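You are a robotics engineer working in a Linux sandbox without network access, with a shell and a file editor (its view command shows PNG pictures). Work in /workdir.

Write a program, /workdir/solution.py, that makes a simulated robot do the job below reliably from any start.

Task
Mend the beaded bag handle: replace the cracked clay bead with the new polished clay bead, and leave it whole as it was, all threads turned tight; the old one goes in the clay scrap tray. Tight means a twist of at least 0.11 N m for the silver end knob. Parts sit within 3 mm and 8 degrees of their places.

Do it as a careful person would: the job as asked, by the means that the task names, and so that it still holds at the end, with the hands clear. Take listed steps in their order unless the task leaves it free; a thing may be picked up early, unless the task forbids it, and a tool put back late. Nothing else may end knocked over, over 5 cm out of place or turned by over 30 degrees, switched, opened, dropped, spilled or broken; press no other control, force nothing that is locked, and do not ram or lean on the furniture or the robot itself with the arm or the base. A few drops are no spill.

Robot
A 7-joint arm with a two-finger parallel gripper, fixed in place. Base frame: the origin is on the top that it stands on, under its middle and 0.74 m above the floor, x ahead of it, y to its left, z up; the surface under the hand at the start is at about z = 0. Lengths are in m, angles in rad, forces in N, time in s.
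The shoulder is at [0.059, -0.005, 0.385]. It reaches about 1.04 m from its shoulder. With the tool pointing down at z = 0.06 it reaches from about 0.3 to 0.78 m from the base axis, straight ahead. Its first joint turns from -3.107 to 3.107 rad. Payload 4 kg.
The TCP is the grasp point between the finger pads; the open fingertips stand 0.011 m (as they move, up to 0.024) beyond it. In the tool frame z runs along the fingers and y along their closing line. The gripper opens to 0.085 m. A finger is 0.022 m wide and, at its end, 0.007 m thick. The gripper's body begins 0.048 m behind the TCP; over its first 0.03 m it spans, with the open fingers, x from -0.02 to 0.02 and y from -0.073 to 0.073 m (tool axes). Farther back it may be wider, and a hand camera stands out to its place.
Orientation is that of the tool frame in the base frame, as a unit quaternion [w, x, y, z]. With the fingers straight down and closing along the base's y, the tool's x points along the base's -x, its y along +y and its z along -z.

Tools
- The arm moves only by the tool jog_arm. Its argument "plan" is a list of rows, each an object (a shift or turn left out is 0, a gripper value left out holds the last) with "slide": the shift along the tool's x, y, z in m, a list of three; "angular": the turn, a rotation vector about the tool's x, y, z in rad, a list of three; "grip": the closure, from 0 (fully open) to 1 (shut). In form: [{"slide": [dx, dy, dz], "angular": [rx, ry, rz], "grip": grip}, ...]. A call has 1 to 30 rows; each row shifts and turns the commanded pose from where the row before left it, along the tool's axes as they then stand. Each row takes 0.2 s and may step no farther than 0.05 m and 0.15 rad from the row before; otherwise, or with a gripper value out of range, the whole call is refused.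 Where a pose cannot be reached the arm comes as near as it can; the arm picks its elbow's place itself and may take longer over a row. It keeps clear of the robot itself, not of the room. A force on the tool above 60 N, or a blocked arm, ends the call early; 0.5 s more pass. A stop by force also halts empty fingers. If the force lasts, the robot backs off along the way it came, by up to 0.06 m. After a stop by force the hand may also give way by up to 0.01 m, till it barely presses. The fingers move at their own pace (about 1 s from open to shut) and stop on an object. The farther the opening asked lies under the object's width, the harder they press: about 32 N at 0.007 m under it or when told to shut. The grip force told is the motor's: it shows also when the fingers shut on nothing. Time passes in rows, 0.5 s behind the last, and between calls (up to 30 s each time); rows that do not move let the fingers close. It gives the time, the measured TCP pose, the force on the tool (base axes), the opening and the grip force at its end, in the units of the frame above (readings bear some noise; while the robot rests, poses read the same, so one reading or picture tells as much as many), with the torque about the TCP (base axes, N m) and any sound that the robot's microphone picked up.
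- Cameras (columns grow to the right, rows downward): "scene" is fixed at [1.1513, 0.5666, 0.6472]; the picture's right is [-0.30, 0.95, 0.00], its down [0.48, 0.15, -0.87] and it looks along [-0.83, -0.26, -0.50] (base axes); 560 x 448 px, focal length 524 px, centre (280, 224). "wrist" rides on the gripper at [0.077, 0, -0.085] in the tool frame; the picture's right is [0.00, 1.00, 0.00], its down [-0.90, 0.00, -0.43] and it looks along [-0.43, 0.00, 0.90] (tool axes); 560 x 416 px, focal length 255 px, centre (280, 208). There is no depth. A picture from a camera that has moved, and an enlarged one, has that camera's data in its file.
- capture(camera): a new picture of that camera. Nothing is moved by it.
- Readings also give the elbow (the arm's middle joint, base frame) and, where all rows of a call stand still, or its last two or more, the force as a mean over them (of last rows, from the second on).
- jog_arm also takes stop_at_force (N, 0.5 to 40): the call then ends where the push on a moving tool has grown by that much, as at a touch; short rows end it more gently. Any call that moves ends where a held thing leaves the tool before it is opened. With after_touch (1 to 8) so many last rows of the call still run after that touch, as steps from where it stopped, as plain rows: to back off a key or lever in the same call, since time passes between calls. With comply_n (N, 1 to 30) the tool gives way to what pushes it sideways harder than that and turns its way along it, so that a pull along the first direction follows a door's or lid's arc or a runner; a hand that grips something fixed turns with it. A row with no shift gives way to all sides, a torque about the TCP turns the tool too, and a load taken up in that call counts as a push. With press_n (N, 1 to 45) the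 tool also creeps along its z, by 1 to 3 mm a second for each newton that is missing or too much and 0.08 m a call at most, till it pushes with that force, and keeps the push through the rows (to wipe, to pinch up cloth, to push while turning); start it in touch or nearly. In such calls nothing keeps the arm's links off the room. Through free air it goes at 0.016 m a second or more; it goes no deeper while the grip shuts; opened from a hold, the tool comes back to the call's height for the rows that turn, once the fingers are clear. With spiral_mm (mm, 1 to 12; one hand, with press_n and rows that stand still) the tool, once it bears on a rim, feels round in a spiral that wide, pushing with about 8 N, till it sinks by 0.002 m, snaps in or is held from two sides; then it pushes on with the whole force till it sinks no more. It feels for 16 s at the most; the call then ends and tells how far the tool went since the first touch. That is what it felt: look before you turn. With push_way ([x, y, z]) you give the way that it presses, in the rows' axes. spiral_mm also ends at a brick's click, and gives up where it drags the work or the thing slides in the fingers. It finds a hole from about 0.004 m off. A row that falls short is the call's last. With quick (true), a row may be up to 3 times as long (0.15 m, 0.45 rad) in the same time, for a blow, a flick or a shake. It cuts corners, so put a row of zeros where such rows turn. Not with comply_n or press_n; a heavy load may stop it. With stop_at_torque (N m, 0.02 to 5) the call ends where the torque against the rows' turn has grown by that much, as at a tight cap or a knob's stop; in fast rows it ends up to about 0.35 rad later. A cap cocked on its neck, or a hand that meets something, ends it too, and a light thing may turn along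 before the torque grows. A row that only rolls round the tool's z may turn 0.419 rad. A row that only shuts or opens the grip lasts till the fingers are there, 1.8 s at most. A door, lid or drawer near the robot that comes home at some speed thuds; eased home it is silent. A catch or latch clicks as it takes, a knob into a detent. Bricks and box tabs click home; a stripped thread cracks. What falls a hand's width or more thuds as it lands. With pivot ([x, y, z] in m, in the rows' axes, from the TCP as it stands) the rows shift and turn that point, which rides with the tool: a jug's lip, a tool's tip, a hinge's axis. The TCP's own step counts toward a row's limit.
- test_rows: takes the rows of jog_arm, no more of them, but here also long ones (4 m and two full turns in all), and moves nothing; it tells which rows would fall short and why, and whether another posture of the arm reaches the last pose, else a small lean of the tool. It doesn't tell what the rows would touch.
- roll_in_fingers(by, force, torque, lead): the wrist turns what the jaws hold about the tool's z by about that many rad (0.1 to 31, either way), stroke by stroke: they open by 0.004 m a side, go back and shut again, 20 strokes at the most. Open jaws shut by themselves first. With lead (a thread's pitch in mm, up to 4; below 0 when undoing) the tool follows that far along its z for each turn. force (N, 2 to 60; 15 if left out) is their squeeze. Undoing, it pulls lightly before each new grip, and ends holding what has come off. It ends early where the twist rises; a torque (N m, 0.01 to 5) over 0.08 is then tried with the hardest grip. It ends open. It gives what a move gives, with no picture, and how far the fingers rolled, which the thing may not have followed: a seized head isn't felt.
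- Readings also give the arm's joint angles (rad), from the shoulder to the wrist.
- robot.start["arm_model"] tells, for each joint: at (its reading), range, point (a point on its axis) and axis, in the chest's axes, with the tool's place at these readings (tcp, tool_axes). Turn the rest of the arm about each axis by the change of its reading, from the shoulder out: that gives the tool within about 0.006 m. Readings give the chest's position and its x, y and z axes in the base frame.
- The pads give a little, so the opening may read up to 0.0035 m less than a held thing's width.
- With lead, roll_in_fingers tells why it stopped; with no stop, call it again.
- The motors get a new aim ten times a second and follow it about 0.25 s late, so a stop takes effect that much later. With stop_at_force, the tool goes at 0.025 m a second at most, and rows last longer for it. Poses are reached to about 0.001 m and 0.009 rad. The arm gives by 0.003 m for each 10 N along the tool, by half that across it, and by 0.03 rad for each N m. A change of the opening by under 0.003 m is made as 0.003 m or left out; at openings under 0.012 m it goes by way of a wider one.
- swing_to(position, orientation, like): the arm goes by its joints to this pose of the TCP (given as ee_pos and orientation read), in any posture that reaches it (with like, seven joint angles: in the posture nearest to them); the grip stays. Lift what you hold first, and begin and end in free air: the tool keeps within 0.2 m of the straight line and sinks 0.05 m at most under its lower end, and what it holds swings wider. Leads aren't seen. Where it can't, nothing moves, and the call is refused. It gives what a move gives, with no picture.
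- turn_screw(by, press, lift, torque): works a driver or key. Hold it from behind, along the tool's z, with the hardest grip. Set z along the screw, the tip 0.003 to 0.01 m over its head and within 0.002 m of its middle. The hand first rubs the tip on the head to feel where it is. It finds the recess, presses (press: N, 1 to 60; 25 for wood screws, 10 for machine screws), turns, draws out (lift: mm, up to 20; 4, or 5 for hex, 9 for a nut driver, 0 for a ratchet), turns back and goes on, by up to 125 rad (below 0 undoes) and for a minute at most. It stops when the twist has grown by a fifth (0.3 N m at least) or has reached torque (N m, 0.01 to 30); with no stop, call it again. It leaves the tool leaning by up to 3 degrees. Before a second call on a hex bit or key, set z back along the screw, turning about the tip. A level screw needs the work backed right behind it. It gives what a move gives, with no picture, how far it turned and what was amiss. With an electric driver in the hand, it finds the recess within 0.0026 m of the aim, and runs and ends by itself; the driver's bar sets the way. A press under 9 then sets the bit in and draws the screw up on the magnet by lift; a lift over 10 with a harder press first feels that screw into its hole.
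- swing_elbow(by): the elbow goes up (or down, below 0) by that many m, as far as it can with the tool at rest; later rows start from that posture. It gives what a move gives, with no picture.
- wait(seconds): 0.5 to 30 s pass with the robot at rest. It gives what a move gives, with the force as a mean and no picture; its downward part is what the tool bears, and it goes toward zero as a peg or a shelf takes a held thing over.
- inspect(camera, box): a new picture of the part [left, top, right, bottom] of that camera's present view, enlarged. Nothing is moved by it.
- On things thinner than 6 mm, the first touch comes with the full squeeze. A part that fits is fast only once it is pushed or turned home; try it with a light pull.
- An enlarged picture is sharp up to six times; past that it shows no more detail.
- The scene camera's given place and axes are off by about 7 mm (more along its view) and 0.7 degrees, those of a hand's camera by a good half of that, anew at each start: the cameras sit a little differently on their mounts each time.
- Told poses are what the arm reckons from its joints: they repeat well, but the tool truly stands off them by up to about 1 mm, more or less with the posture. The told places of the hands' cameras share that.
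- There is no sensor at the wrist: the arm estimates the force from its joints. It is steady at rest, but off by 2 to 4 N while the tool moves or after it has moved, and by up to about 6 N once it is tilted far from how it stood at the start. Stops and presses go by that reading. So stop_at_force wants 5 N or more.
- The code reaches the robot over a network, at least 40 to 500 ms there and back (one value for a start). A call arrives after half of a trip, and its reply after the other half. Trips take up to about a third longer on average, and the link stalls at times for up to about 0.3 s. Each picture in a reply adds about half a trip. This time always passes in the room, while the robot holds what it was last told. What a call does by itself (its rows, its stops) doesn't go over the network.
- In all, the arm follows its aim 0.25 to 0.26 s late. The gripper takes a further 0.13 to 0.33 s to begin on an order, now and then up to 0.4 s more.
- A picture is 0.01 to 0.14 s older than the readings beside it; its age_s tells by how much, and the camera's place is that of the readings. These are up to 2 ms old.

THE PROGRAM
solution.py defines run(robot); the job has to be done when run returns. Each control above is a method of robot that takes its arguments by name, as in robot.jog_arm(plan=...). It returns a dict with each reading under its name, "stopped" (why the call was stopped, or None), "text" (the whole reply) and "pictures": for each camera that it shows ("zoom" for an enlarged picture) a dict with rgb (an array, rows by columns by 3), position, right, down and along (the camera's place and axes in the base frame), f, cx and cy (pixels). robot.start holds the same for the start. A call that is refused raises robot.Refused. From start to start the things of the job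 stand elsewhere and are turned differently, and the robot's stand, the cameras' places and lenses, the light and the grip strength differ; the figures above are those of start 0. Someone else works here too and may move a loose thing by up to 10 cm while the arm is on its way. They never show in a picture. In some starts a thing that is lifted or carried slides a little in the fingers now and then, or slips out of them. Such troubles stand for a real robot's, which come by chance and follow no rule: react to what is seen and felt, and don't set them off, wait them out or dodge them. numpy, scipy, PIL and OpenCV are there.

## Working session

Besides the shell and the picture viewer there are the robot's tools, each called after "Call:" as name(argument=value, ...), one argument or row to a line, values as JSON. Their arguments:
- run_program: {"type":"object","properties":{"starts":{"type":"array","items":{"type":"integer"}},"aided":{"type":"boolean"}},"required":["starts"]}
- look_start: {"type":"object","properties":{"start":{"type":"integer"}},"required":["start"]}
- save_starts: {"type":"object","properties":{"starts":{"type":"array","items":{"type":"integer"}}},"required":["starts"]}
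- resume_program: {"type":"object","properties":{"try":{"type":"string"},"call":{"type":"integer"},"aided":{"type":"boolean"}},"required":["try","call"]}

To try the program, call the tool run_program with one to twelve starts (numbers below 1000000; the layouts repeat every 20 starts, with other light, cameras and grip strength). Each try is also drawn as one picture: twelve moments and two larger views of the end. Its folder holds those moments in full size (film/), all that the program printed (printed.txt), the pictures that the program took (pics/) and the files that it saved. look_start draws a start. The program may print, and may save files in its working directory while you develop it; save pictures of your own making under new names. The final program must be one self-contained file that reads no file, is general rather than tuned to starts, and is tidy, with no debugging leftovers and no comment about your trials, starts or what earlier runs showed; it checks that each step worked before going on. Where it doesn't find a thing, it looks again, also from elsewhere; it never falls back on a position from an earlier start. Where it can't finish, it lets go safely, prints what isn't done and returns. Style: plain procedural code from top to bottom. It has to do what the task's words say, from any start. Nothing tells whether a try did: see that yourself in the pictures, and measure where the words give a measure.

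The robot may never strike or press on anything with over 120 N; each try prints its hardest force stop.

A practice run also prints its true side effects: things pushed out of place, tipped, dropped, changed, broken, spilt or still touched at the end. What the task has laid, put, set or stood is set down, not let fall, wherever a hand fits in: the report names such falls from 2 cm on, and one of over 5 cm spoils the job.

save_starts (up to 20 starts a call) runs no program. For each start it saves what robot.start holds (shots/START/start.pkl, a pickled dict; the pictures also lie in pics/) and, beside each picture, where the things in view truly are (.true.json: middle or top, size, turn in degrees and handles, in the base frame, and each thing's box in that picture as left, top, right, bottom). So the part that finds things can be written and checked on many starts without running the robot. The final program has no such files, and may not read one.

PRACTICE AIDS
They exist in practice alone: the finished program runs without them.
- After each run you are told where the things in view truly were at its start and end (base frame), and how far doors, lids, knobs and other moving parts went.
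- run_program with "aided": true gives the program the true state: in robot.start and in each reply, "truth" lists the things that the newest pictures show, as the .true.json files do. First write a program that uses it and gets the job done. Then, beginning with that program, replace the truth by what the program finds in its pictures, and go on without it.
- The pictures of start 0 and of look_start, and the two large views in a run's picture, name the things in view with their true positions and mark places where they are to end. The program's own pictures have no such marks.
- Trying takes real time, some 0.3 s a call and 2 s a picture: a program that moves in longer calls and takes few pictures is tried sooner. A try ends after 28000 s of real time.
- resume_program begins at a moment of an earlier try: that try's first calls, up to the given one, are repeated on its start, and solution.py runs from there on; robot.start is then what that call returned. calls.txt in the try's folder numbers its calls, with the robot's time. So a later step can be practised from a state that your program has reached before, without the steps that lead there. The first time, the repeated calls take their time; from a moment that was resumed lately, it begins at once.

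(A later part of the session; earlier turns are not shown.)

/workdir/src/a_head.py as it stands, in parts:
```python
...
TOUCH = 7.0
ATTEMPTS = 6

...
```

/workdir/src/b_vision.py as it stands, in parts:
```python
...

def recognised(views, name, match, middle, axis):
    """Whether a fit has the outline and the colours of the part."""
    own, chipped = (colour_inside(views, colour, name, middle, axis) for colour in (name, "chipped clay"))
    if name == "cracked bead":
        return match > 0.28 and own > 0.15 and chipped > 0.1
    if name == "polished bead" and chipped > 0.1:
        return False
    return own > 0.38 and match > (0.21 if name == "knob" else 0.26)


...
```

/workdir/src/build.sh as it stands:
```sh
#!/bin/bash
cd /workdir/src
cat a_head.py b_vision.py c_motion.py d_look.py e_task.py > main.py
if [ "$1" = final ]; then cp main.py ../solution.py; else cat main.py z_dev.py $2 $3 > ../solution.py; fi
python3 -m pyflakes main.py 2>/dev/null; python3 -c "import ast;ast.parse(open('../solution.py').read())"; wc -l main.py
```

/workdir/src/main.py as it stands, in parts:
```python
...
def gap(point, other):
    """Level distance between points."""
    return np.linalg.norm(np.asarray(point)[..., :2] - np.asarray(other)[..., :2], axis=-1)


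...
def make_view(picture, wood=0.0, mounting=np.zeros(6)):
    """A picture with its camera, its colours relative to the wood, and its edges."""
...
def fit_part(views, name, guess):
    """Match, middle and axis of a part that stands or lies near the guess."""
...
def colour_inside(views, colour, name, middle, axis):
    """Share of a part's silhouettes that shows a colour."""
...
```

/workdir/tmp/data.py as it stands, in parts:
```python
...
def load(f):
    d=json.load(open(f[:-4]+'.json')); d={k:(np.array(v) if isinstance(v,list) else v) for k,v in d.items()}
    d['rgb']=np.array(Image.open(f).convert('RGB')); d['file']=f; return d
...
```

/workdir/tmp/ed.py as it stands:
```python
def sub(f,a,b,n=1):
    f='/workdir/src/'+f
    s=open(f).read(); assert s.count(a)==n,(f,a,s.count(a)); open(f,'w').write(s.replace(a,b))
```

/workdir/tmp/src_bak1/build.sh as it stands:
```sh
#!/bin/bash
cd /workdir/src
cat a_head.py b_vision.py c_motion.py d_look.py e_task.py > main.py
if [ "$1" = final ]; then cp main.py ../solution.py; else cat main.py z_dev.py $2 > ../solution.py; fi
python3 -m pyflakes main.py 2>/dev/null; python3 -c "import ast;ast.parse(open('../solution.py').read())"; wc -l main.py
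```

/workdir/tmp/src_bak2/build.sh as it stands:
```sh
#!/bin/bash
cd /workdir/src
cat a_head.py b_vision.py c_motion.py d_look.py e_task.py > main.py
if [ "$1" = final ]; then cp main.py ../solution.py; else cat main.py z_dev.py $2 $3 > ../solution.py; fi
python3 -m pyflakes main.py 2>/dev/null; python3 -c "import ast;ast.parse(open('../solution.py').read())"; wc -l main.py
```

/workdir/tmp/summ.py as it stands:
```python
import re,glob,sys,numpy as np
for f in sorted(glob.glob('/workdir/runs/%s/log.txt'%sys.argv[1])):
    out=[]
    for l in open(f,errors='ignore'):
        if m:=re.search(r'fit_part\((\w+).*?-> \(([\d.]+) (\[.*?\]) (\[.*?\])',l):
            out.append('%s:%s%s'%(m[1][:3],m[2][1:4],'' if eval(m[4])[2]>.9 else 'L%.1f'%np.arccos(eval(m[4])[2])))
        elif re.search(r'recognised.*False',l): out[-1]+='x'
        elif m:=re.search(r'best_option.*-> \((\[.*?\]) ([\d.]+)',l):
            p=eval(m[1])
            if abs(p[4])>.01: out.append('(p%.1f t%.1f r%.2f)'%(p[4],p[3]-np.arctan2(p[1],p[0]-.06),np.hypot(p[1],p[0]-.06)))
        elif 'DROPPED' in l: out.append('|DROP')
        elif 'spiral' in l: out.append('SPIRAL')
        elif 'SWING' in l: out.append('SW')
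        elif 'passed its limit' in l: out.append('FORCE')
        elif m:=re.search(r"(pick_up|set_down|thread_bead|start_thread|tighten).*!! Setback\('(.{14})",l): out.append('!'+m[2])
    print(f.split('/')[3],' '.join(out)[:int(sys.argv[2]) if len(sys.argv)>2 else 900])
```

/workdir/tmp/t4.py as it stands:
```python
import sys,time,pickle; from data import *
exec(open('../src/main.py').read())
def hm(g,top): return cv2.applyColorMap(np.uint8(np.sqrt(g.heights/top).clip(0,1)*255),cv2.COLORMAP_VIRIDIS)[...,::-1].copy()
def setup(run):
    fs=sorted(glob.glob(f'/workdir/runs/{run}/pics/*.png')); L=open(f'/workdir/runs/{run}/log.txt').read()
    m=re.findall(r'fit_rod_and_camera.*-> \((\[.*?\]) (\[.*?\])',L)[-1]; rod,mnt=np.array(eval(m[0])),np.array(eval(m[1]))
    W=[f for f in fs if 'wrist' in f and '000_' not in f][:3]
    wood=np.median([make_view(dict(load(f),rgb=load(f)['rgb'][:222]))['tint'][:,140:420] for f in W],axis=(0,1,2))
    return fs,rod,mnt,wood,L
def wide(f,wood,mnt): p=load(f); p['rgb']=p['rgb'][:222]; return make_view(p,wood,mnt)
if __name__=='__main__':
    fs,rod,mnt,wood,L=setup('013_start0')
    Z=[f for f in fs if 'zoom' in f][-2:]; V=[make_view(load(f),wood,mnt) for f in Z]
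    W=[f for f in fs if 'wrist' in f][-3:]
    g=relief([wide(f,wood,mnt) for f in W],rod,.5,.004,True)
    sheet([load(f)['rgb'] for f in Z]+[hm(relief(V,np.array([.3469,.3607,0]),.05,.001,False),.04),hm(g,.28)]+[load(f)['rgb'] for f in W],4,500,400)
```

Call:
run_program(
  starts=[12,13,14,18,6,10],
  aided=true,
)

```text
start 12: the program ran to its end; ended at 1208 s after 428 calls; force stops 0; side effects: none; picture: runs/019_start12/film.png
truly, at the start (base frame, m): amber bead middle [0.534, 0.173, 0.064], turned 45.0 degrees; turquoise bead middle [0.534, 0.173, 0.082], turned 45.0 degrees; polished clay bead middle [0.633, 0.198, 0.013], turned -130.0 degrees; silver spacer bead middle [0.534, 0.173, 0.134], turned 45.0 degrees; turquoise bead middle [0.534, 0.173, 0.15], turned 45.0 degrees; amber bead middle [0.534, 0.173, 0.168], turned 45.0 degrees; silver end knob middle [0.534, 0.173, 0.187], turned 45.0 degrees; cracked clay bead middle [0.534, 0.173, 0.116], turned 45.0 degrees; handle scrap top [0.704, 0.343, 0.005], turned 45.0 degrees; bead board middle [0.382, 0.028, 0.011], turned 45.0 degrees
truly, at the end (base frame, m): amber bead middle [0.534, 0.173, 0.064], turned 45.0 degrees; turquoise bead middle [0.534, 0.173, 0.082], turned 45.0 degrees; silver spacer bead middle [0.534, 0.173, 0.097], turned 45.0 degrees; polished clay bead middle [0.533, 0.174, 0.116], turned -126.0 degrees; silver spacer bead middle [0.534, 0.173, 0.134], turned -73.0 degrees; turquoise bead middle [0.534, 0.174, 0.15], turned -164.0 degrees; amber bead middle [0.535, 0.173, 0.168], turned -104.0 degrees; silver end knob middle [0.534, 0.173, 0.187], turned 69.0 degrees; cracked clay bead middle [0.699, 0.347, 0.018], turned 106.0 degrees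; handle scrap top [0.704, 0.343, 0.005], turned 45.0 degrees; bead board middle [0.382, 0.028, 0.011], turned 45.0 degrees; clay scrap tray middle [0.704, 0.343, 0.013], turned 45.0 degrees
The knob: dropped on purpose.
The amber bead: dropped on purpose.
The turquoise bead: dropped on purpose.
The spacer: dropped on purpose.
The handle is mended and tight, and the cracked bead lies in the scrap tray.

start 13: the program ran to its end; ended at 1638 s after 633 calls; force stops 0; side effects: none; picture: runs/019_start13/film.png
truly, at the start (base frame, m): amber bead middle [0.103, -0.392, 0.064], turned -45.0 degrees; turquoise bead middle [0.103, -0.392, 0.082], turned -45.0 degrees; silver spacer bead middle [0.103, -0.392, 0.097], turned -45.0 degrees; polished clay bead middle [0.161, -0.378, 0.013], turned 154.0 degrees; silver spacer bead middle [0.103, -0.392, 0.134], turned -45.0 degrees; turquoise bead middle [0.103, -0.392, 0.15], turned -45.0 degrees; amber bead middle [0.103, -0.392, 0.168], turned -45.0 degrees; silver end knob middle [0.103, -0.392, 0.187], turned -45.0 degrees; cracked clay bead middle [0.103, -0.392, 0.116], turned -45.0 degrees; handle scrap top [0.272, -0.562, 0.005], turned -45.0 degrees; leaflet middle [0.419, -0.245, 0.133], turned -27.0 degrees
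truly, at the end (base frame, m): amber bead middle [0.103, -0.392, 0.064], turned -45.0 degrees; turquoise bead middle [0.103, -0.392, 0.082], turned -45.0 degrees; silver spacer bead middle [0.103, -0.392, 0.097], turned -45.0 degrees; polished clay bead middle [0.102, -0.392, 0.116], turned -179.0 degrees; silver spacer bead middle [0.103, -0.393, 0.134], turned 96.0 degrees; turquoise bead middle [0.103, -0.393, 0.15], turned 24.0 degrees; amber bead middle [0.103, -0.392, 0.168], turned 168.0 degrees; silver end knob middle [0.103, -0.392, 0.187], turned -106.0 degrees; cracked clay bead middle [0.275, -0.559, 0.018], turned -100.0 degrees; handle scrap top [0.273, -0.562, 0.005], turned -45.0 degrees; bead board middle [-0.042, -0.24, 0.011], turned -45.0 degrees; clay scrap tray middle [0.273, -0.562, 0.013], turned -45.0 degrees; leaflet middle [0.419, -0.245, 0.133], turned -27.0 degrees
The knob: it slipped out of the fingers.
The amber bead: dropped on purpose.
The turquoise bead: dropped on purpose.
The spacer: dropped on purpose.
The spacer: it slipped out of the fingers.
The spacer: it slipped out of the fingers.
The spacer: the fingers did not close on it.
The spacer: it slipped out of the fingers.
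The polished bead: dropped on purpose.
The polished bead: the fingers did not close on it.
The handle is mended and tight, and the cracked bead lies in the scrap tray.

start 14: the program ran to its end; ended at 1061 s after 439 calls; force stops 0; side effects: none; picture: runs/019_start14/film.png
truly, at the start (base frame, m): amber bead middle [0.205, -0.55, 0.064], turned 90.0 degrees; turquoise bead middle [0.205, -0.55, 0.082], turned 90.0 degrees; silver spacer bead middle [0.205, -0.55, 0.097], turned 90.0 degrees; polished clay bead middle [0.305, -0.599, 0.013], turned -139.0 degrees; silver spacer bead middle [0.205, -0.55, 0.134], turned 90.0 degrees; turquoise bead middle [0.205, -0.55, 0.15], turned 90.0 degrees; amber bead middle [0.205, -0.55, 0.168], turned 90.0 degrees; silver end knob middle [0.205, -0.55, 0.187], turned 90.0 degrees; cracked clay bead middle [0.205, -0.55, 0.116], turned 90.0 degrees; handle scrap top [0.205, -0.31, 0.005], turned 90.0 degrees
truly, at the end (base frame, m): amber bead middle [0.205, -0.55, 0.064], turned 90.0 degrees; turquoise bead middle [0.205, -0.55, 0.082], turned 90.0 degrees; silver spacer bead middle [0.205, -0.55, 0.097], turned 90.0 degrees; polished clay bead middle [0.205, -0.55, 0.116], turned -148.0 degrees; silver spacer bead middle [0.205, -0.55, 0.134], turned 70.0 degrees; turquoise bead middle [0.205, -0.55, 0.15], turned -119.0 degrees; amber bead middle [0.205, -0.549, 0.168], turned 18.0 degrees; silver end knob middle [0.205, -0.55, 0.187], turned 118.0 degrees; cracked clay bead middle [0.204, -0.314, 0.018], turned -140.0 degrees; handle scrap top [0.205, -0.31, 0.005], turned 90.0 degrees; leaflet middle [-0.026, -0.445, 0.133], turned 78.0 degrees; bead board middle [0.2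, -0.76, 0.011], turned 90.0 degrees; clay scrap tray middle [0.205, -0.31, 0.013], turned 90.0 degrees
The knob: dropped on purpose.
The amber bead: dropped on purpose.
The turquoise bead: dropped on purpose.
The spacer: dropped on purpose.
The handle is mended and tight, and the cracked bead lies in the scrap tray.

start 18: the program ran to its end; ended at 1171 s after 422 calls; force stops 0; side effects: none; picture: runs/019_start18/film.png
truly, at the start (base frame, m): amber bead middle [0.205, 0.5, 0.064], turned 90.0 degrees; turquoise bead middle [0.205, 0.5, 0.082], turned 90.0 degrees; silver spacer bead middle [0.205, 0.5, 0.097], turned 90.0 degrees; polished clay bead middle [0.22, 0.332, 0.013], turned -175.0 degrees; silver spacer bead middle [0.205, 0.5, 0.134], turned 90.0 degrees; turquoise bead middle [0.205, 0.5, 0.15], turned 90.0 degrees; amber bead middle [0.205, 0.5, 0.168], turned 90.0 degrees; silver end knob middle [0.205, 0.5, 0.187], turned 90.0 degrees; cracked clay bead middle [0.205, 0.5, 0.116], turned 90.0 degrees; handle scrap top [0.307, 0.491, 0.005], turned 86.0 degrees
truly, at the end (base frame, m): amber bead middle [0.205, 0.5, 0.064], turned 90.0 degrees; turquoise bead middle [0.205, 0.5, 0.082], turned 90.0 degrees; silver spacer bead middle [0.205, 0.5, 0.097], turned 90.0 degrees; polished clay bead middle [0.205, 0.5, 0.116], turned -168.0 degrees; silver spacer bead middle [0.204, 0.5, 0.134], turned -70.0 degrees; turquoise bead middle [0.205, 0.501, 0.15], turned -61.0 degrees; amber bead middle [0.205, 0.501, 0.168], turned 98.0 degrees; silver end knob middle [0.205, 0.5, 0.187], turned 82.0 degrees; cracked clay bead middle [0.305, 0.492, 0.018], turned 165.0 degrees; handle scrap top [0.307, 0.491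, 0.005], turned 86.0 degrees; clay scrap tray middle [0.307, 0.491, 0.013], turned 86.0 degrees; leaflet middle [-0.022, 0.723, 0.133], turned 87.0 degrees; bead board middle [0.14, 0.241, 0.011], turned 112.0 degrees
The knob: dropped on purpose.
The amber bead: dropped on purpose.
The turquoise bead: dropped on purpose.
The spacer: dropped on purpose.
The handle is mended and tight, and the cracked bead lies in the scrap tray.

start 6: the program ran to its end; ended at 1115 s after 429 calls; force stops 0; side effects: none; picture: runs/019_start6/film.png
truly, at the start (base frame, m): amber bead middle [0.205, 0.45, 0.064], turned 90.0 degrees; turquoise bead middle [0.205, 0.45, 0.082], turned 90.0 degrees; polished clay bead middle [0.148, 0.51, 0.013], turned 117.0 degrees; silver spacer bead middle [0.205, 0.45, 0.134], turned 90.0 degrees; turquoise bead middle [0.205, 0.45, 0.15], turned 90.0 degrees; amber bead middle [0.205, 0.45, 0.168], turned 90.0 degrees; silver end knob middle [0.205, 0.45, 0.187], turned 90.0 degrees; cracked clay bead middle [0.205, 0.45, 0.116], turned 90.0 degrees; handle scrap top [0.205, 0.69, 0.005], turned 90.0 degrees
truly, at the end (base frame, m): amber bead middle [0.205, 0.45, 0.064], turned 90.0 degrees; turquoise bead middle [0.205, 0.45, 0.082], turned 90.0 degrees; polished clay bead middle [0.205, 0.45, 0.116], turned 103.0 degrees; silver spacer bead middle [0.205, 0.45, 0.134], turned 37.0 degrees; turquoise bead middle [0.205, 0.45, 0.15], turned -35.0 degrees; amber bead middle [0.205, 0.45, 0.168], turned 70.0 degrees; silver end knob middle [0.205, 0.45, 0.187], turned -33.0 degrees; cracked clay bead middle [0.204, 0.69, 0.018], turned 147.0 degrees; handle scrap top [0.205, 0.69, 0.005], turned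 90.0 degrees; bead board middle [0.2, 0.24, 0.011], turned 90.0 degrees; clay scrap tray middle [0.205, 0.69, 0.013], turned 90.0 degrees
The knob: dropped on purpose.
The amber bead: dropped on purpose.
The turquoise bead: dropped on purpose.
The spacer: dropped on purpose.
The handle is mended and tight, and the cracked bead lies in the scrap tray.

start 10: the program ran to its end; ended at 1109 s after 461 calls; force stops 0; side effects: none; picture: runs/019_start10/film.png
truly, at the start (base frame, m): amber bead middle [0.205, 0.4, 0.064], turned 90.0 degrees; turquoise bead middle [0.205, 0.4, 0.082], turned 90.0 degrees; polished clay bead middle [0.178, 0.299, 0.025], turned 75.0 degrees; silver spacer bead middle [0.205, 0.4, 0.134], turned 90.0 degrees; turquoise bead middle [0.205, 0.4, 0.15], turned 90.0 degrees; amber bead middle [0.205, 0.4, 0.168], turned 90.0 degrees; silver end knob middle [0.205, 0.4, 0.187], turned 90.0 degrees; cracked clay bead middle [0.205, 0.4, 0.116], turned 90.0 degrees; handle scrap top [0.205, 0.64, 0.005], turned 90.0 degrees
truly, at the end (base frame, m): amber bead middle [0.205, 0.4, 0.064], turned 90.0 degrees; turquoise bead middle [0.205, 0.4, 0.082], turned 90.0 degrees; polished clay bead middle [0.205, 0.4, 0.116], turned 34.0 degrees; silver spacer bead middle [0.205, 0.4, 0.134], turned 133.0 degrees; turquoise bead middle [0.205, 0.401, 0.15], turned 34.0 degrees; amber bead middle [0.205, 0.4, 0.168], turned 136.0 degrees; silver end knob middle [0.205, 0.4, 0.187], turned -118.0 degrees; cracked clay bead middle [0.204, 0.639, 0.018], turned 149.0 degrees; handle scrap top [0.205, 0.64, 0.005], turned 90.0 degrees; bead board middle [0.156, 0.248, 0.011], turned 115.0 degrees; leaflet middle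 [-0.008, 0.616, 0.133], turned 95.0 degrees; clay scrap tray middle [0.205, 0.64, 0.013], turned 90.0 degrees
The knob: dropped on purpose.
The amber bead: dropped on purpose.
The turquoise bead: dropped on purpose.
The turquoise bead: the fingers did not close on it.
The spacer: dropped on purpose.
The handle is mended and tight, and the cracked bead lies in the scrap tray.
```

```bash
cd /workdir; src/build.sh final; cd tmp; python3 summ.py '019*' 700; awk '/DROPPED spacer/{f=1} f' ../runs/019_start13/log.txt | grep -E "best_option|STOP|TRUE|fit_part|close_on" | head -32 | cut -c1-200 | sed -E 's/(polished|amber|turq|silver end)[^;]*;//g'
```

```text
1205 main.py
019_start10 pol:.59 (p0.8 t1.2 r0.54) |DROP kno:.33L1.8 (p-0.6 t-2.1 r0.54) (p1.0 t1.5 r0.54) SW (p-0.8 t0.6 r0.41) |DROP amb:.62 (p0.8 t0.9 r0.57) |DROP SW tur:.57L1.6 (p-0.6 t-1.6 r0.59) !the fingers di tur:.04L1.6x tur:.56L1.6 (p-0.6 t-1.7 r0.51) (p1.0 t1.2 r0.53) (p-0.7 t0.6 r0.41) |DROP spa:.52 (p0.4 t0.9 r0.65) cra:.52 pol:.57 spa:.53 tur:.71 amb:.56 kno:.34
019_start12 SW pol:.67 (p0.8 t1.8 r0.61) |DROP kno:.34L1.8 (p-0.4 t-0.6 r0.58) (p1.0 t1.2 r0.55) (p-0.9 t-1.8 r0.60) |DROP amb:.69L1.6 (p-0.2 t0.4 r0.63) (p1.0 t1.2 r0.60) (p0.7 t1.2 r0.41) |DROP tur:.70 (p0.8 t2.1 r0.56) |DROP spa:.53 (p0.4 t0.9 r0.72) cra:.56 pol:.67 spa:.51 tur:.71 amb:.59 kno:.36
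019_start13 pol:.61 (p-0.9 t1.5 r0.50) kno:.29L1.8 (p1.0 t1.2 r0.51) (p0.9 t-2.1 r0.43) |DROP amb:.63 (p0.8 t1.2 r0.48) |DROP tur:.64 (p-0.8 t-1.5 r0.57) |DROP spa:.32 !it slipped out spa:.32L1.6 (p-0.6 t0.8 r0.43) (p1.0 t-2.1 r0.48) !it slipped out spa:.29L1.6 (p-0.6 t0.6 r0.44) !the fingers di spa:.30L1.6 (p-0.4 t0.6 r0.43) !it slipped out spa:.51 (p0.4 t-1.2 r0.60) cra:.51 pol:.62 (p-0.5 t1.3 r0.39) |DROP !dropped on pur pol:.62 !the fingers di SW pol:.03L1.6x pol:.65 spa:.44 tur:.70 amb:.58 kno:.05L1.8x kno:.35L1.8 (p-0.6 t0.6 r0.43) (p1.0 t1.2 r0.51) SW kno:.31
019_start14 pol:.61 (p-0.7 t0.9 r0.52) |DROP kno:.31L1.8 (p-0.6 t-2.3 r0.53) (p1.0 t-2.1 r0.46) (p1.0 t1.8 r0.60) |DROP amb:.60 (p0.8 t1.8 r0.58) |DROP tur:.72 (p-1.0 t0.9 r0.46) |DROP spa:.36L1.6x spa:.29L1.6 (p-0.6 t0.8 r0.45) (p1.0 t-0.9 r0.53) (p0.4 t2.1 r0.35) cra:.56 pol:.62 spa:.47 tur:.71 amb:.59 kno:.34
019_start18 pol:.60 (p0.9 t1.5 r0.41) |DROP kno:.28L1.8 (p-0.6 t2.0 r0.40) (p1.0 t1.5 r0.63) (p0.8 t-2.4 r0.45) |DROP amb:.57 (p1.0 t1.2 r0.65) |DROP tur:.68 (p-0.8 t-2.1 r0.41) |DROP spa:.43 (p0.4 t1.5 r0.55) cra:.50 pol:.61 spa:.49 tur:.65 amb:.55 kno:.32
019_start6 pol:.67 (p-0.7 t-1.2 r0.59) |DROP kno:.35L1.8 (p-0.4 t0.5 r0.59) (p1.0 t1.2 r0.60) (p-0.7 t-1.5 r0.58) |DROP amb:.59 (p-0.5 t-1.2 r0.62) (p-0.5 t0.0 r0.46) (p-0.8 t-2.1 r0.41) |DROP SW tur:.64 (p-0.8 t0.9 r0.51) |DROP spa:.51 (p0.4 t0.9 r0.70) cra:.49 pol:.63 spa:.52 tur:.69 amb:.60 kno:.32
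 617.5 c219 TRUE  silver space [0.162, -0.569, 0.006] t0;   silver end k [0.088, -0.50
 623.3 c222 TRUE  silver space [0.162, -0.569, 0.006] t0;   silver end k [0.088, -0.50
 623.3 c222 fit_part(spacer [0.0859,-0.5048,0.016]) -> (0.325 [0.0884,-0.5058,0.0125] [0.,0.,1.]) | p[0.0856,-0.5055,0.2509] w0.0331 f[-0.5,0.1,0.5]
 623.3 c223 best_option() -> ([0.0884,-0.5058,0.0325,-1.5148,0.] 0.023 0.016 0.000) | p[0.0856,-0.5055,0.2509] w0.0331 f[-0.5,0.1,0.5]
 638.6 c230 close_on([0.0884,-0.5058,0.0325,-1.5148,0.] 0.023 0.016) -> True | p[0.0884,-0.5065,0.0328] w0.0233 f[-0.4,-0.2,0.9]
 641.4 c232 best_option() -> ([0.0066,-0.4637,0.0258,-1.6855,0.] 0.023 0.016 0.000) | p[0.0887,-0.506,0.2498] w0.0233 f[-1.5,0.6,-0.6]
 641.4 c233 STOP jog_arm stopped in row 3: the held thing left the tool; the commanded pose is now the measured one | p[0.0887,-0.506,0.2498] w0.0233 f[-1.5,0.6,-0.6]
 665.3 c245 TRUE  silver space [0.162, -0.569, 0.006] t0;   silver end k [-0.041, -0.4
 671.1 c248 TRUE  silver space [0.162, -0.569, 0.006] t0;   silver end k [-0.041, -0.4
 671.1 c248 fit_part(spacer [-0.0433,-0.4098,0.016]) -> (0.326 [-0.0427,-0.408,0.0178] [-0.5394,0.8421,0.]) | p[-0.0432,-0.4095,0.2507] w0.0139 f[-1.,-1.2,1.1]
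 671.1 c249 best_option() -> ([-0.0367,-0.4174,0.034,-1.0011,-0.6] 0.023 0.016 0.970) | p[-0.0432,-0.4095,0.2507] w0.0139 f[-1.,-1.2,1.1]
 686.1 c256 close_on([-0.0367,-0.4174,0.034,-1.0011,-0.6] 0.023 0.016) -> True | p[-0.0367,-0.4176,0.0363] w0.0209 f[-3.4,-0.6,4.4]
 688.1 c258 best_option() -> ([0.0214,-0.4742,0.0168,-3.7855,0.97] 0.023 0.016 0.000) | p[-0.0362,-0.4169,0.2507] w0.0204 f[-0.8,0.4,-0.3]
 695.7 c261 STOP jog_arm stopped in row 5: the held thing left the tool; the commanded pose is now the measured one | p[-0.0082,-0.4459,0.2497] w0.0204 f[-1.6,1.4,0.2]
 717.0 c273 TRUE  silver space [0.162, -0.569, 0.006] t0;   silver end k [-0.079, -0.4
 722.8 c276 TRUE  silver space [0.162, -0.569, 0.006] t0;   silver end k [-0.079, -0.4
 722.8 c276 fit_part(spacer [-0.0813,-0.4079,0.016]) -> (0.296 [-0.0769,-0.4069,0.0229] [-0.3256,0.9455,0.]) | p[-0.081,-0.4086,0.2499] w0.0132 f[-2.7,-2.3,0.1]
 722.8 c277 best_option() -> ([-0.0733,-0.4174,0.0391,-1.2391,-0.6] 0.023 0.016 0.970) | p[-0.081,-0.4086,0.2499] w0.0132 f[-2.7,-2.3,0.1]
 740.6 c286 STOP jog_arm stopped in row 1: the held thing left the tool; the commanded pose is now the measured one | p[-0.0729,-0.4172,0.0393] w0.0391 f[-1.8,0.,-0.1]
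 744.3 c287 close_on([-0.0733,-0.4174,0.0391,-1.2391,-0.6] 0.023 0.016) -> False | p[-0.0731,-0.4169,0.0395] w0.0389 f[-1.4,-0.6,0.1]
 752.2 c293 TRUE  silver space [0.162, -0.569, 0.006] t0;   silver end k [-0.078, -0.4
 758.0 c296 TRUE  silver space [0.162, -0.569, 0.006] t0;   silver end k [-0.078, -0.4
 758.0 c296 fit_part(spacer [-0.0769,-0.4069,0.0229]) -> (0.303 [-0.077,-0.4012,0.0178] [-0.3076,0.9515,0.]) | p[-0.077,-0.406,0.2504] w0.0389 f[-0.3,-0.6,0.9]
 758.0 c297 best_option() -> ([-0.0749,-0.4078,0.0343,-1.2581,-0.4] 0.023 0.016 1.170) | p[-0.077,-0.406,0.2504] w0.0389 f[-0.3,-0.6,0.9]
 776.2 c306 close_on([-0.0749,-0.4078,0.0343,-1.2581,-0.4] 0.023 0.016) -> True | p[-0.0749,-0.4082,0.0357] w0.0228 f[-2.1,0.9,4.8]
 776.2 c307 STOP jog_arm stopped in row 2: the held thing left the tool; the commanded pose is now the measured one | p[-0.0749,-0.4082,0.0357] w0.0228 f[-2.1,0.9,4.8]
 803.6 c322 TRUE  silver space [0.162, -0.569, 0.006] t0;   silver end k [-0.077, -0.4
 809.4 c325 TRUE  silver space [0.162, -0.569, 0.006] t0;   silver end k [-0.077, -0.4
 809.4 c325 fit_part(spacer [0.16,-0.5637,0.016]) -> (0.512 [0.1625,-0.5671,0.0047] [0.,0.,1.]) | p[0.1599,-0.5635,0.2496] w0.0137 f[-0.1,0.,1.6]
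 809.4 c326 best_option() -> ([0.1625,-0.5671,0.0247,-1.3919,0.] 0.023 0.016 0.000) | p[0.1599,-0.5635,0.2496] w0.0137 f[-0.1,0.,1.6]
 824.7 c333 close_on([0.1625,-0.5671,0.0247,-1.3919,0.] 0.023 0.016) -> True | p[0.1624,-0.5673,0.0244] w0.0223 f[-1.8,-0.2,-0.1]
 827.4 c335 best_option() -> ([0.0066,-0.4633,0.0252,-1.6855,0.] 0.023 0.016 0.000) | p[0.1628,-0.5676,0.2488] w0.0223 f[-1.5,0.2,1.]
```

```bash
cd /workdir/tmp; grep -E "set_down|best_option|fit_part\(knob" ../runs/019_start13/log.txt | head -6 | cut -c1-170; nproc; cat > t17.py <<'E'
from t4 import *
from multiprocessing import Pool
cv2.setNumThreads(1)
def items():
    for d in sorted(glob.glob('/workdir/runs/01[5679]_start*')):
        run=d.split('/')[-1]; fs,rod,mnt,wood,L=setup(run)
        Z=sorted([f for f in fs if 'zoom' in f],key=lambda f:int(f.split('/')[-1].split('_')[0]))
        k=0; T=None
        for l in L.split('\n'):
            if 'fit_rod_and_camera' in l: k+=4
            if ' TRUE ' in l: T=l
            m=re.search(r'fit_part\((.*?) (\[.*?\])\) -> \(([-\d.]+) (\[.*?\]) (\[.*?\])',l)
            if m:
                pair=Z[k:k+2]; k+=2
                if m[1] in('spacer','knob'):
                    g=np.array(eval(m[2])); lab=m[1]; tilt=None
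                    if T:
                        c=[(gap(np.array(eval(p)),g),n,t) for n,p,t in re.findall(r'(silver space|silver end k) (\[.*?\]) t(\S+?)[; ]',T)]
                        if not c or min(c)[0]>.012: continue
                        lab='spacer' if 'space' in min(c)[1] else 'knob'; tilt=min(c)[2]
                    yield dict(run=run,pair=pair,guess=g,label=lab,tilt=tilt,wood=wood,mnt=mnt)
def work(it):
    V=[make_view(load(f),it['wood'],it['mnt']) for f in it['pair']]
    for n in('spacer','knob'):
        f=fit_part(V,n,it['guess']); it[n]=f+(colour_inside(V,n,n,f[1],f[2]),)
    return it
if __name__=='__main__':
    I=list(items()); print(len(I))
    R=Pool(6).map(work,I); pickle.dump(R,open('silver.pkl','wb'))
E
time python3 t17.py; cat > t18.py <<'E'
import pickle,numpy as np
R=pickle.load(open('silver.pkl','rb'))
for lab in('spacer','knob'):
  for ly in(0,1):
    S=[r for r in R if r['label']==lab and (r['tilt'] not in(None,'None') and float(r['tilt'])>30)==ly]
    print(lab,'lying' if ly else 'up',len(S))
    for n in('spacer','knob'):
        a=np.array([[r[n][0],r[n][3]] for r in S]); print('   as',n,'match',np.percentile(a[:,0],[0,10,50,90,100]).round(2),'col',np.percentile(a[:,1],[0,50,100]).round(2))
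    print('   diff',np.sort([r['spacer'][0]-r['knob'][0] for r in S]).round(2)[[0,1,2,-3,-2,-1]])
E
python3 t18.py
```

```text
 294.3 c51 best_option() -> ([0.0427,-0.4951,0.0805,-0.1058,-0.8765] 0.040 0.016 0.016) | p[0.1033,-0.3918,0.2509] w0.0235 f[0.5,-0.5,-0.3]
 332.3 c71 fit_part(knob [0.2235,-0.4557,0.016]) -> (0.293 [0.2242,-0.456,0.0116] [-0.3578,0.9006,-0.2466]) | p[0.2239,-0.4558,0.2496] w0.0000 f[-1.8,-1.6,1.4]
 332.3 c72 best_option() -> ([0.2242,-0.456,0.0257,-4.3342,0.] 0.025 0.016 1.820) | p[0.2239,-0.4558,0.2496] w0.0000 f[-1.8,-1.6,1.4]
 357.1 c82 best_option() -> ([0.0911,-0.5077,0.0193,-0.2875,1.] 0.025 0.016 0.820) | p[0.2236,-0.455,0.2511] w0.0245 f[-1.4,-0.6,-0.7]
 378.7 c90 set_down([1.,0.8,1.2]) -> None | p[0.0907,-0.5074,0.2499] w0.0348 f[-2.2,-1.7,3.2]
 399.5 c103 best_option() -> ([-0.0133,-0.4231,0.0668,-3.8424,0.9499] 0.040 0.016 0.007) | p[0.102,-0.3911,0.2509] w0.0228 f[-1.3,-0.4,0.6]
2
121
spacer up 64
   as spacer match [0.44 0.47 0.51 0.58 0.63] col [0.54 0.67 0.71]
   as knob match [0.25 0.26 0.29 0.31 0.31] col [0.38 0.47 0.59]
   diff [0.15 0.16 0.17 0.31 0.31 0.34]
spacer lying 6
   as spacer match [0.29 0.38 0.51 0.55 0.55] col [0.54 0.64 0.66]
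   as knob match [0.2  0.23 0.29 0.3  0.3 ] col [0.3  0.46 0.48]
   diff [0.09 0.18 0.23 0.23 0.24 0.26]
knob up 29
   as spacer match [0.25 0.28 0.3  0.33 0.37] col [0.62 0.71 0.85]
   as knob match [0.28 0.31 0.32 0.35 0.37] col [0.59 0.67 0.74]
   diff [-0.09 -0.07 -0.06  0.01  0.02  0.05]
knob lying 22
   as spacer match [0.21 0.22 0.25 0.3  0.33] col [0.63 0.76 0.84]
   as knob match [0.29 0.29 0.32 0.35 0.36] col [0.49 0.57 0.63]
   diff [-0.12 -0.11 -0.1  -0.02 -0.02  0.02]
real	5m34.552s
user	10m51.310s
sys	0m6.939s
```

```bash
cd /workdir/tmp; python3 - <<'E'
from ed import sub
sub('b_vision.py','''def recognised(views, name, match, middle, axis):''','''def spacer_lead(views, middle):
    """How much better a silver part fits the spacer's outline than the knob's."""
    return fit_part(views, "spacer", middle)[0] - fit_part(views, "knob", middle)[0]


def recognised(views, name, match, middle, axis):''')
sub('b_vision.py','''    if name == "polished bead" and chipped > 0.1:
        return False
    return own > 0.38 and match > (0.21 if name == "knob" else 0.26)
''','''    if own < 0.38 or match < (0.21 if name == "knob" else 0.26):
        return False
    if name == "knob":
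        return spacer_lead(views, middle) < 0.11
    if name == "spacer":
        return spacer_lead(views, middle) > 0.06
    return name != "polished bead" or chipped < 0.1
''')
sub('a_head.py','ATTEMPTS = 6','ATTEMPTS = 8')
E
../src/build.sh final; cat > t19.py <<'E'
from t4 import *
from multiprocessing import Pool
cv2.setNumThreads(1)
R=pickle.load(open('silver.pkl','rb'))
def work(r):
    V=[make_view(load(f),r['wood'],r['mnt']) for f in r['pair']]
    other='knob' if r['label']=='spacer' else 'spacer'
    return r['label'],r['tilt'],round(spacer_lead(V,r[r['label']][1]),2),round(spacer_lead(V,r[other][1]),2)
d=lambda r:r['spacer'][0]-r['knob'][0]
S=sorted([r for r in R if r['label']=='spacer'],key=d)[:10]+sorted([r for r in R if r['label']=='knob'],key=d)[-14:]
print(Pool(2).map(work,S))
E
time python3 t19.py 2>&1 | sed 's/np.float..//g'
```

```text
1214 main.py
[('spacer', '75', (0.1), (0.1)), ('spacer', '0', (0.19), (0.19)), ('spacer', '0', (0.15), (0.15)), ('spacer', None, (0.17), (0.17)), ('spacer', '180', (0.18), (0.18)), ('spacer', '0', (0.18), (0.18)), ('spacer', None, (0.19), (0.19)), ('spacer', '0', (0.19), (0.19)), ('spacer', None, (0.19), (0.19)), ('spacer', '0', (0.19), (0.19)), ('knob', None, (-0.02), (-0.02)), ('knob', '0', (-0.02), (-0.02)), ('knob', None, (-0.02), (-0.02)), ('knob', '0', (-0.01), (-0.01)), ('knob', '0', (-0.01), (-0.01)), ('knob', '0', (-0.01), (-0.01)), ('knob', '0', (-0.01), (-0.01)), ('knob', None, (-0.01), (-0.02)), ('knob', '0', (0.0), (0.0)), ('knob', None, (0.01), (0.0)), ('knob', '0', (0.04), (0.04)), ('knob', '105', (0.02), (0.02)), ('knob', None, (0.02), (0.02)), ('knob', '0', (0.05), (0.05))]
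real	1m51.237s
user	3m36.675s
sys	0m2.232s
```

```bash
cd /workdir; md5sum solution.py; grep -c "_DROPPED\|_log" solution.py; cp solution.py tmp/final_v2.py
```

```text
93c69842a455ea8dbf4895bd3455df56  solution.py
0
```

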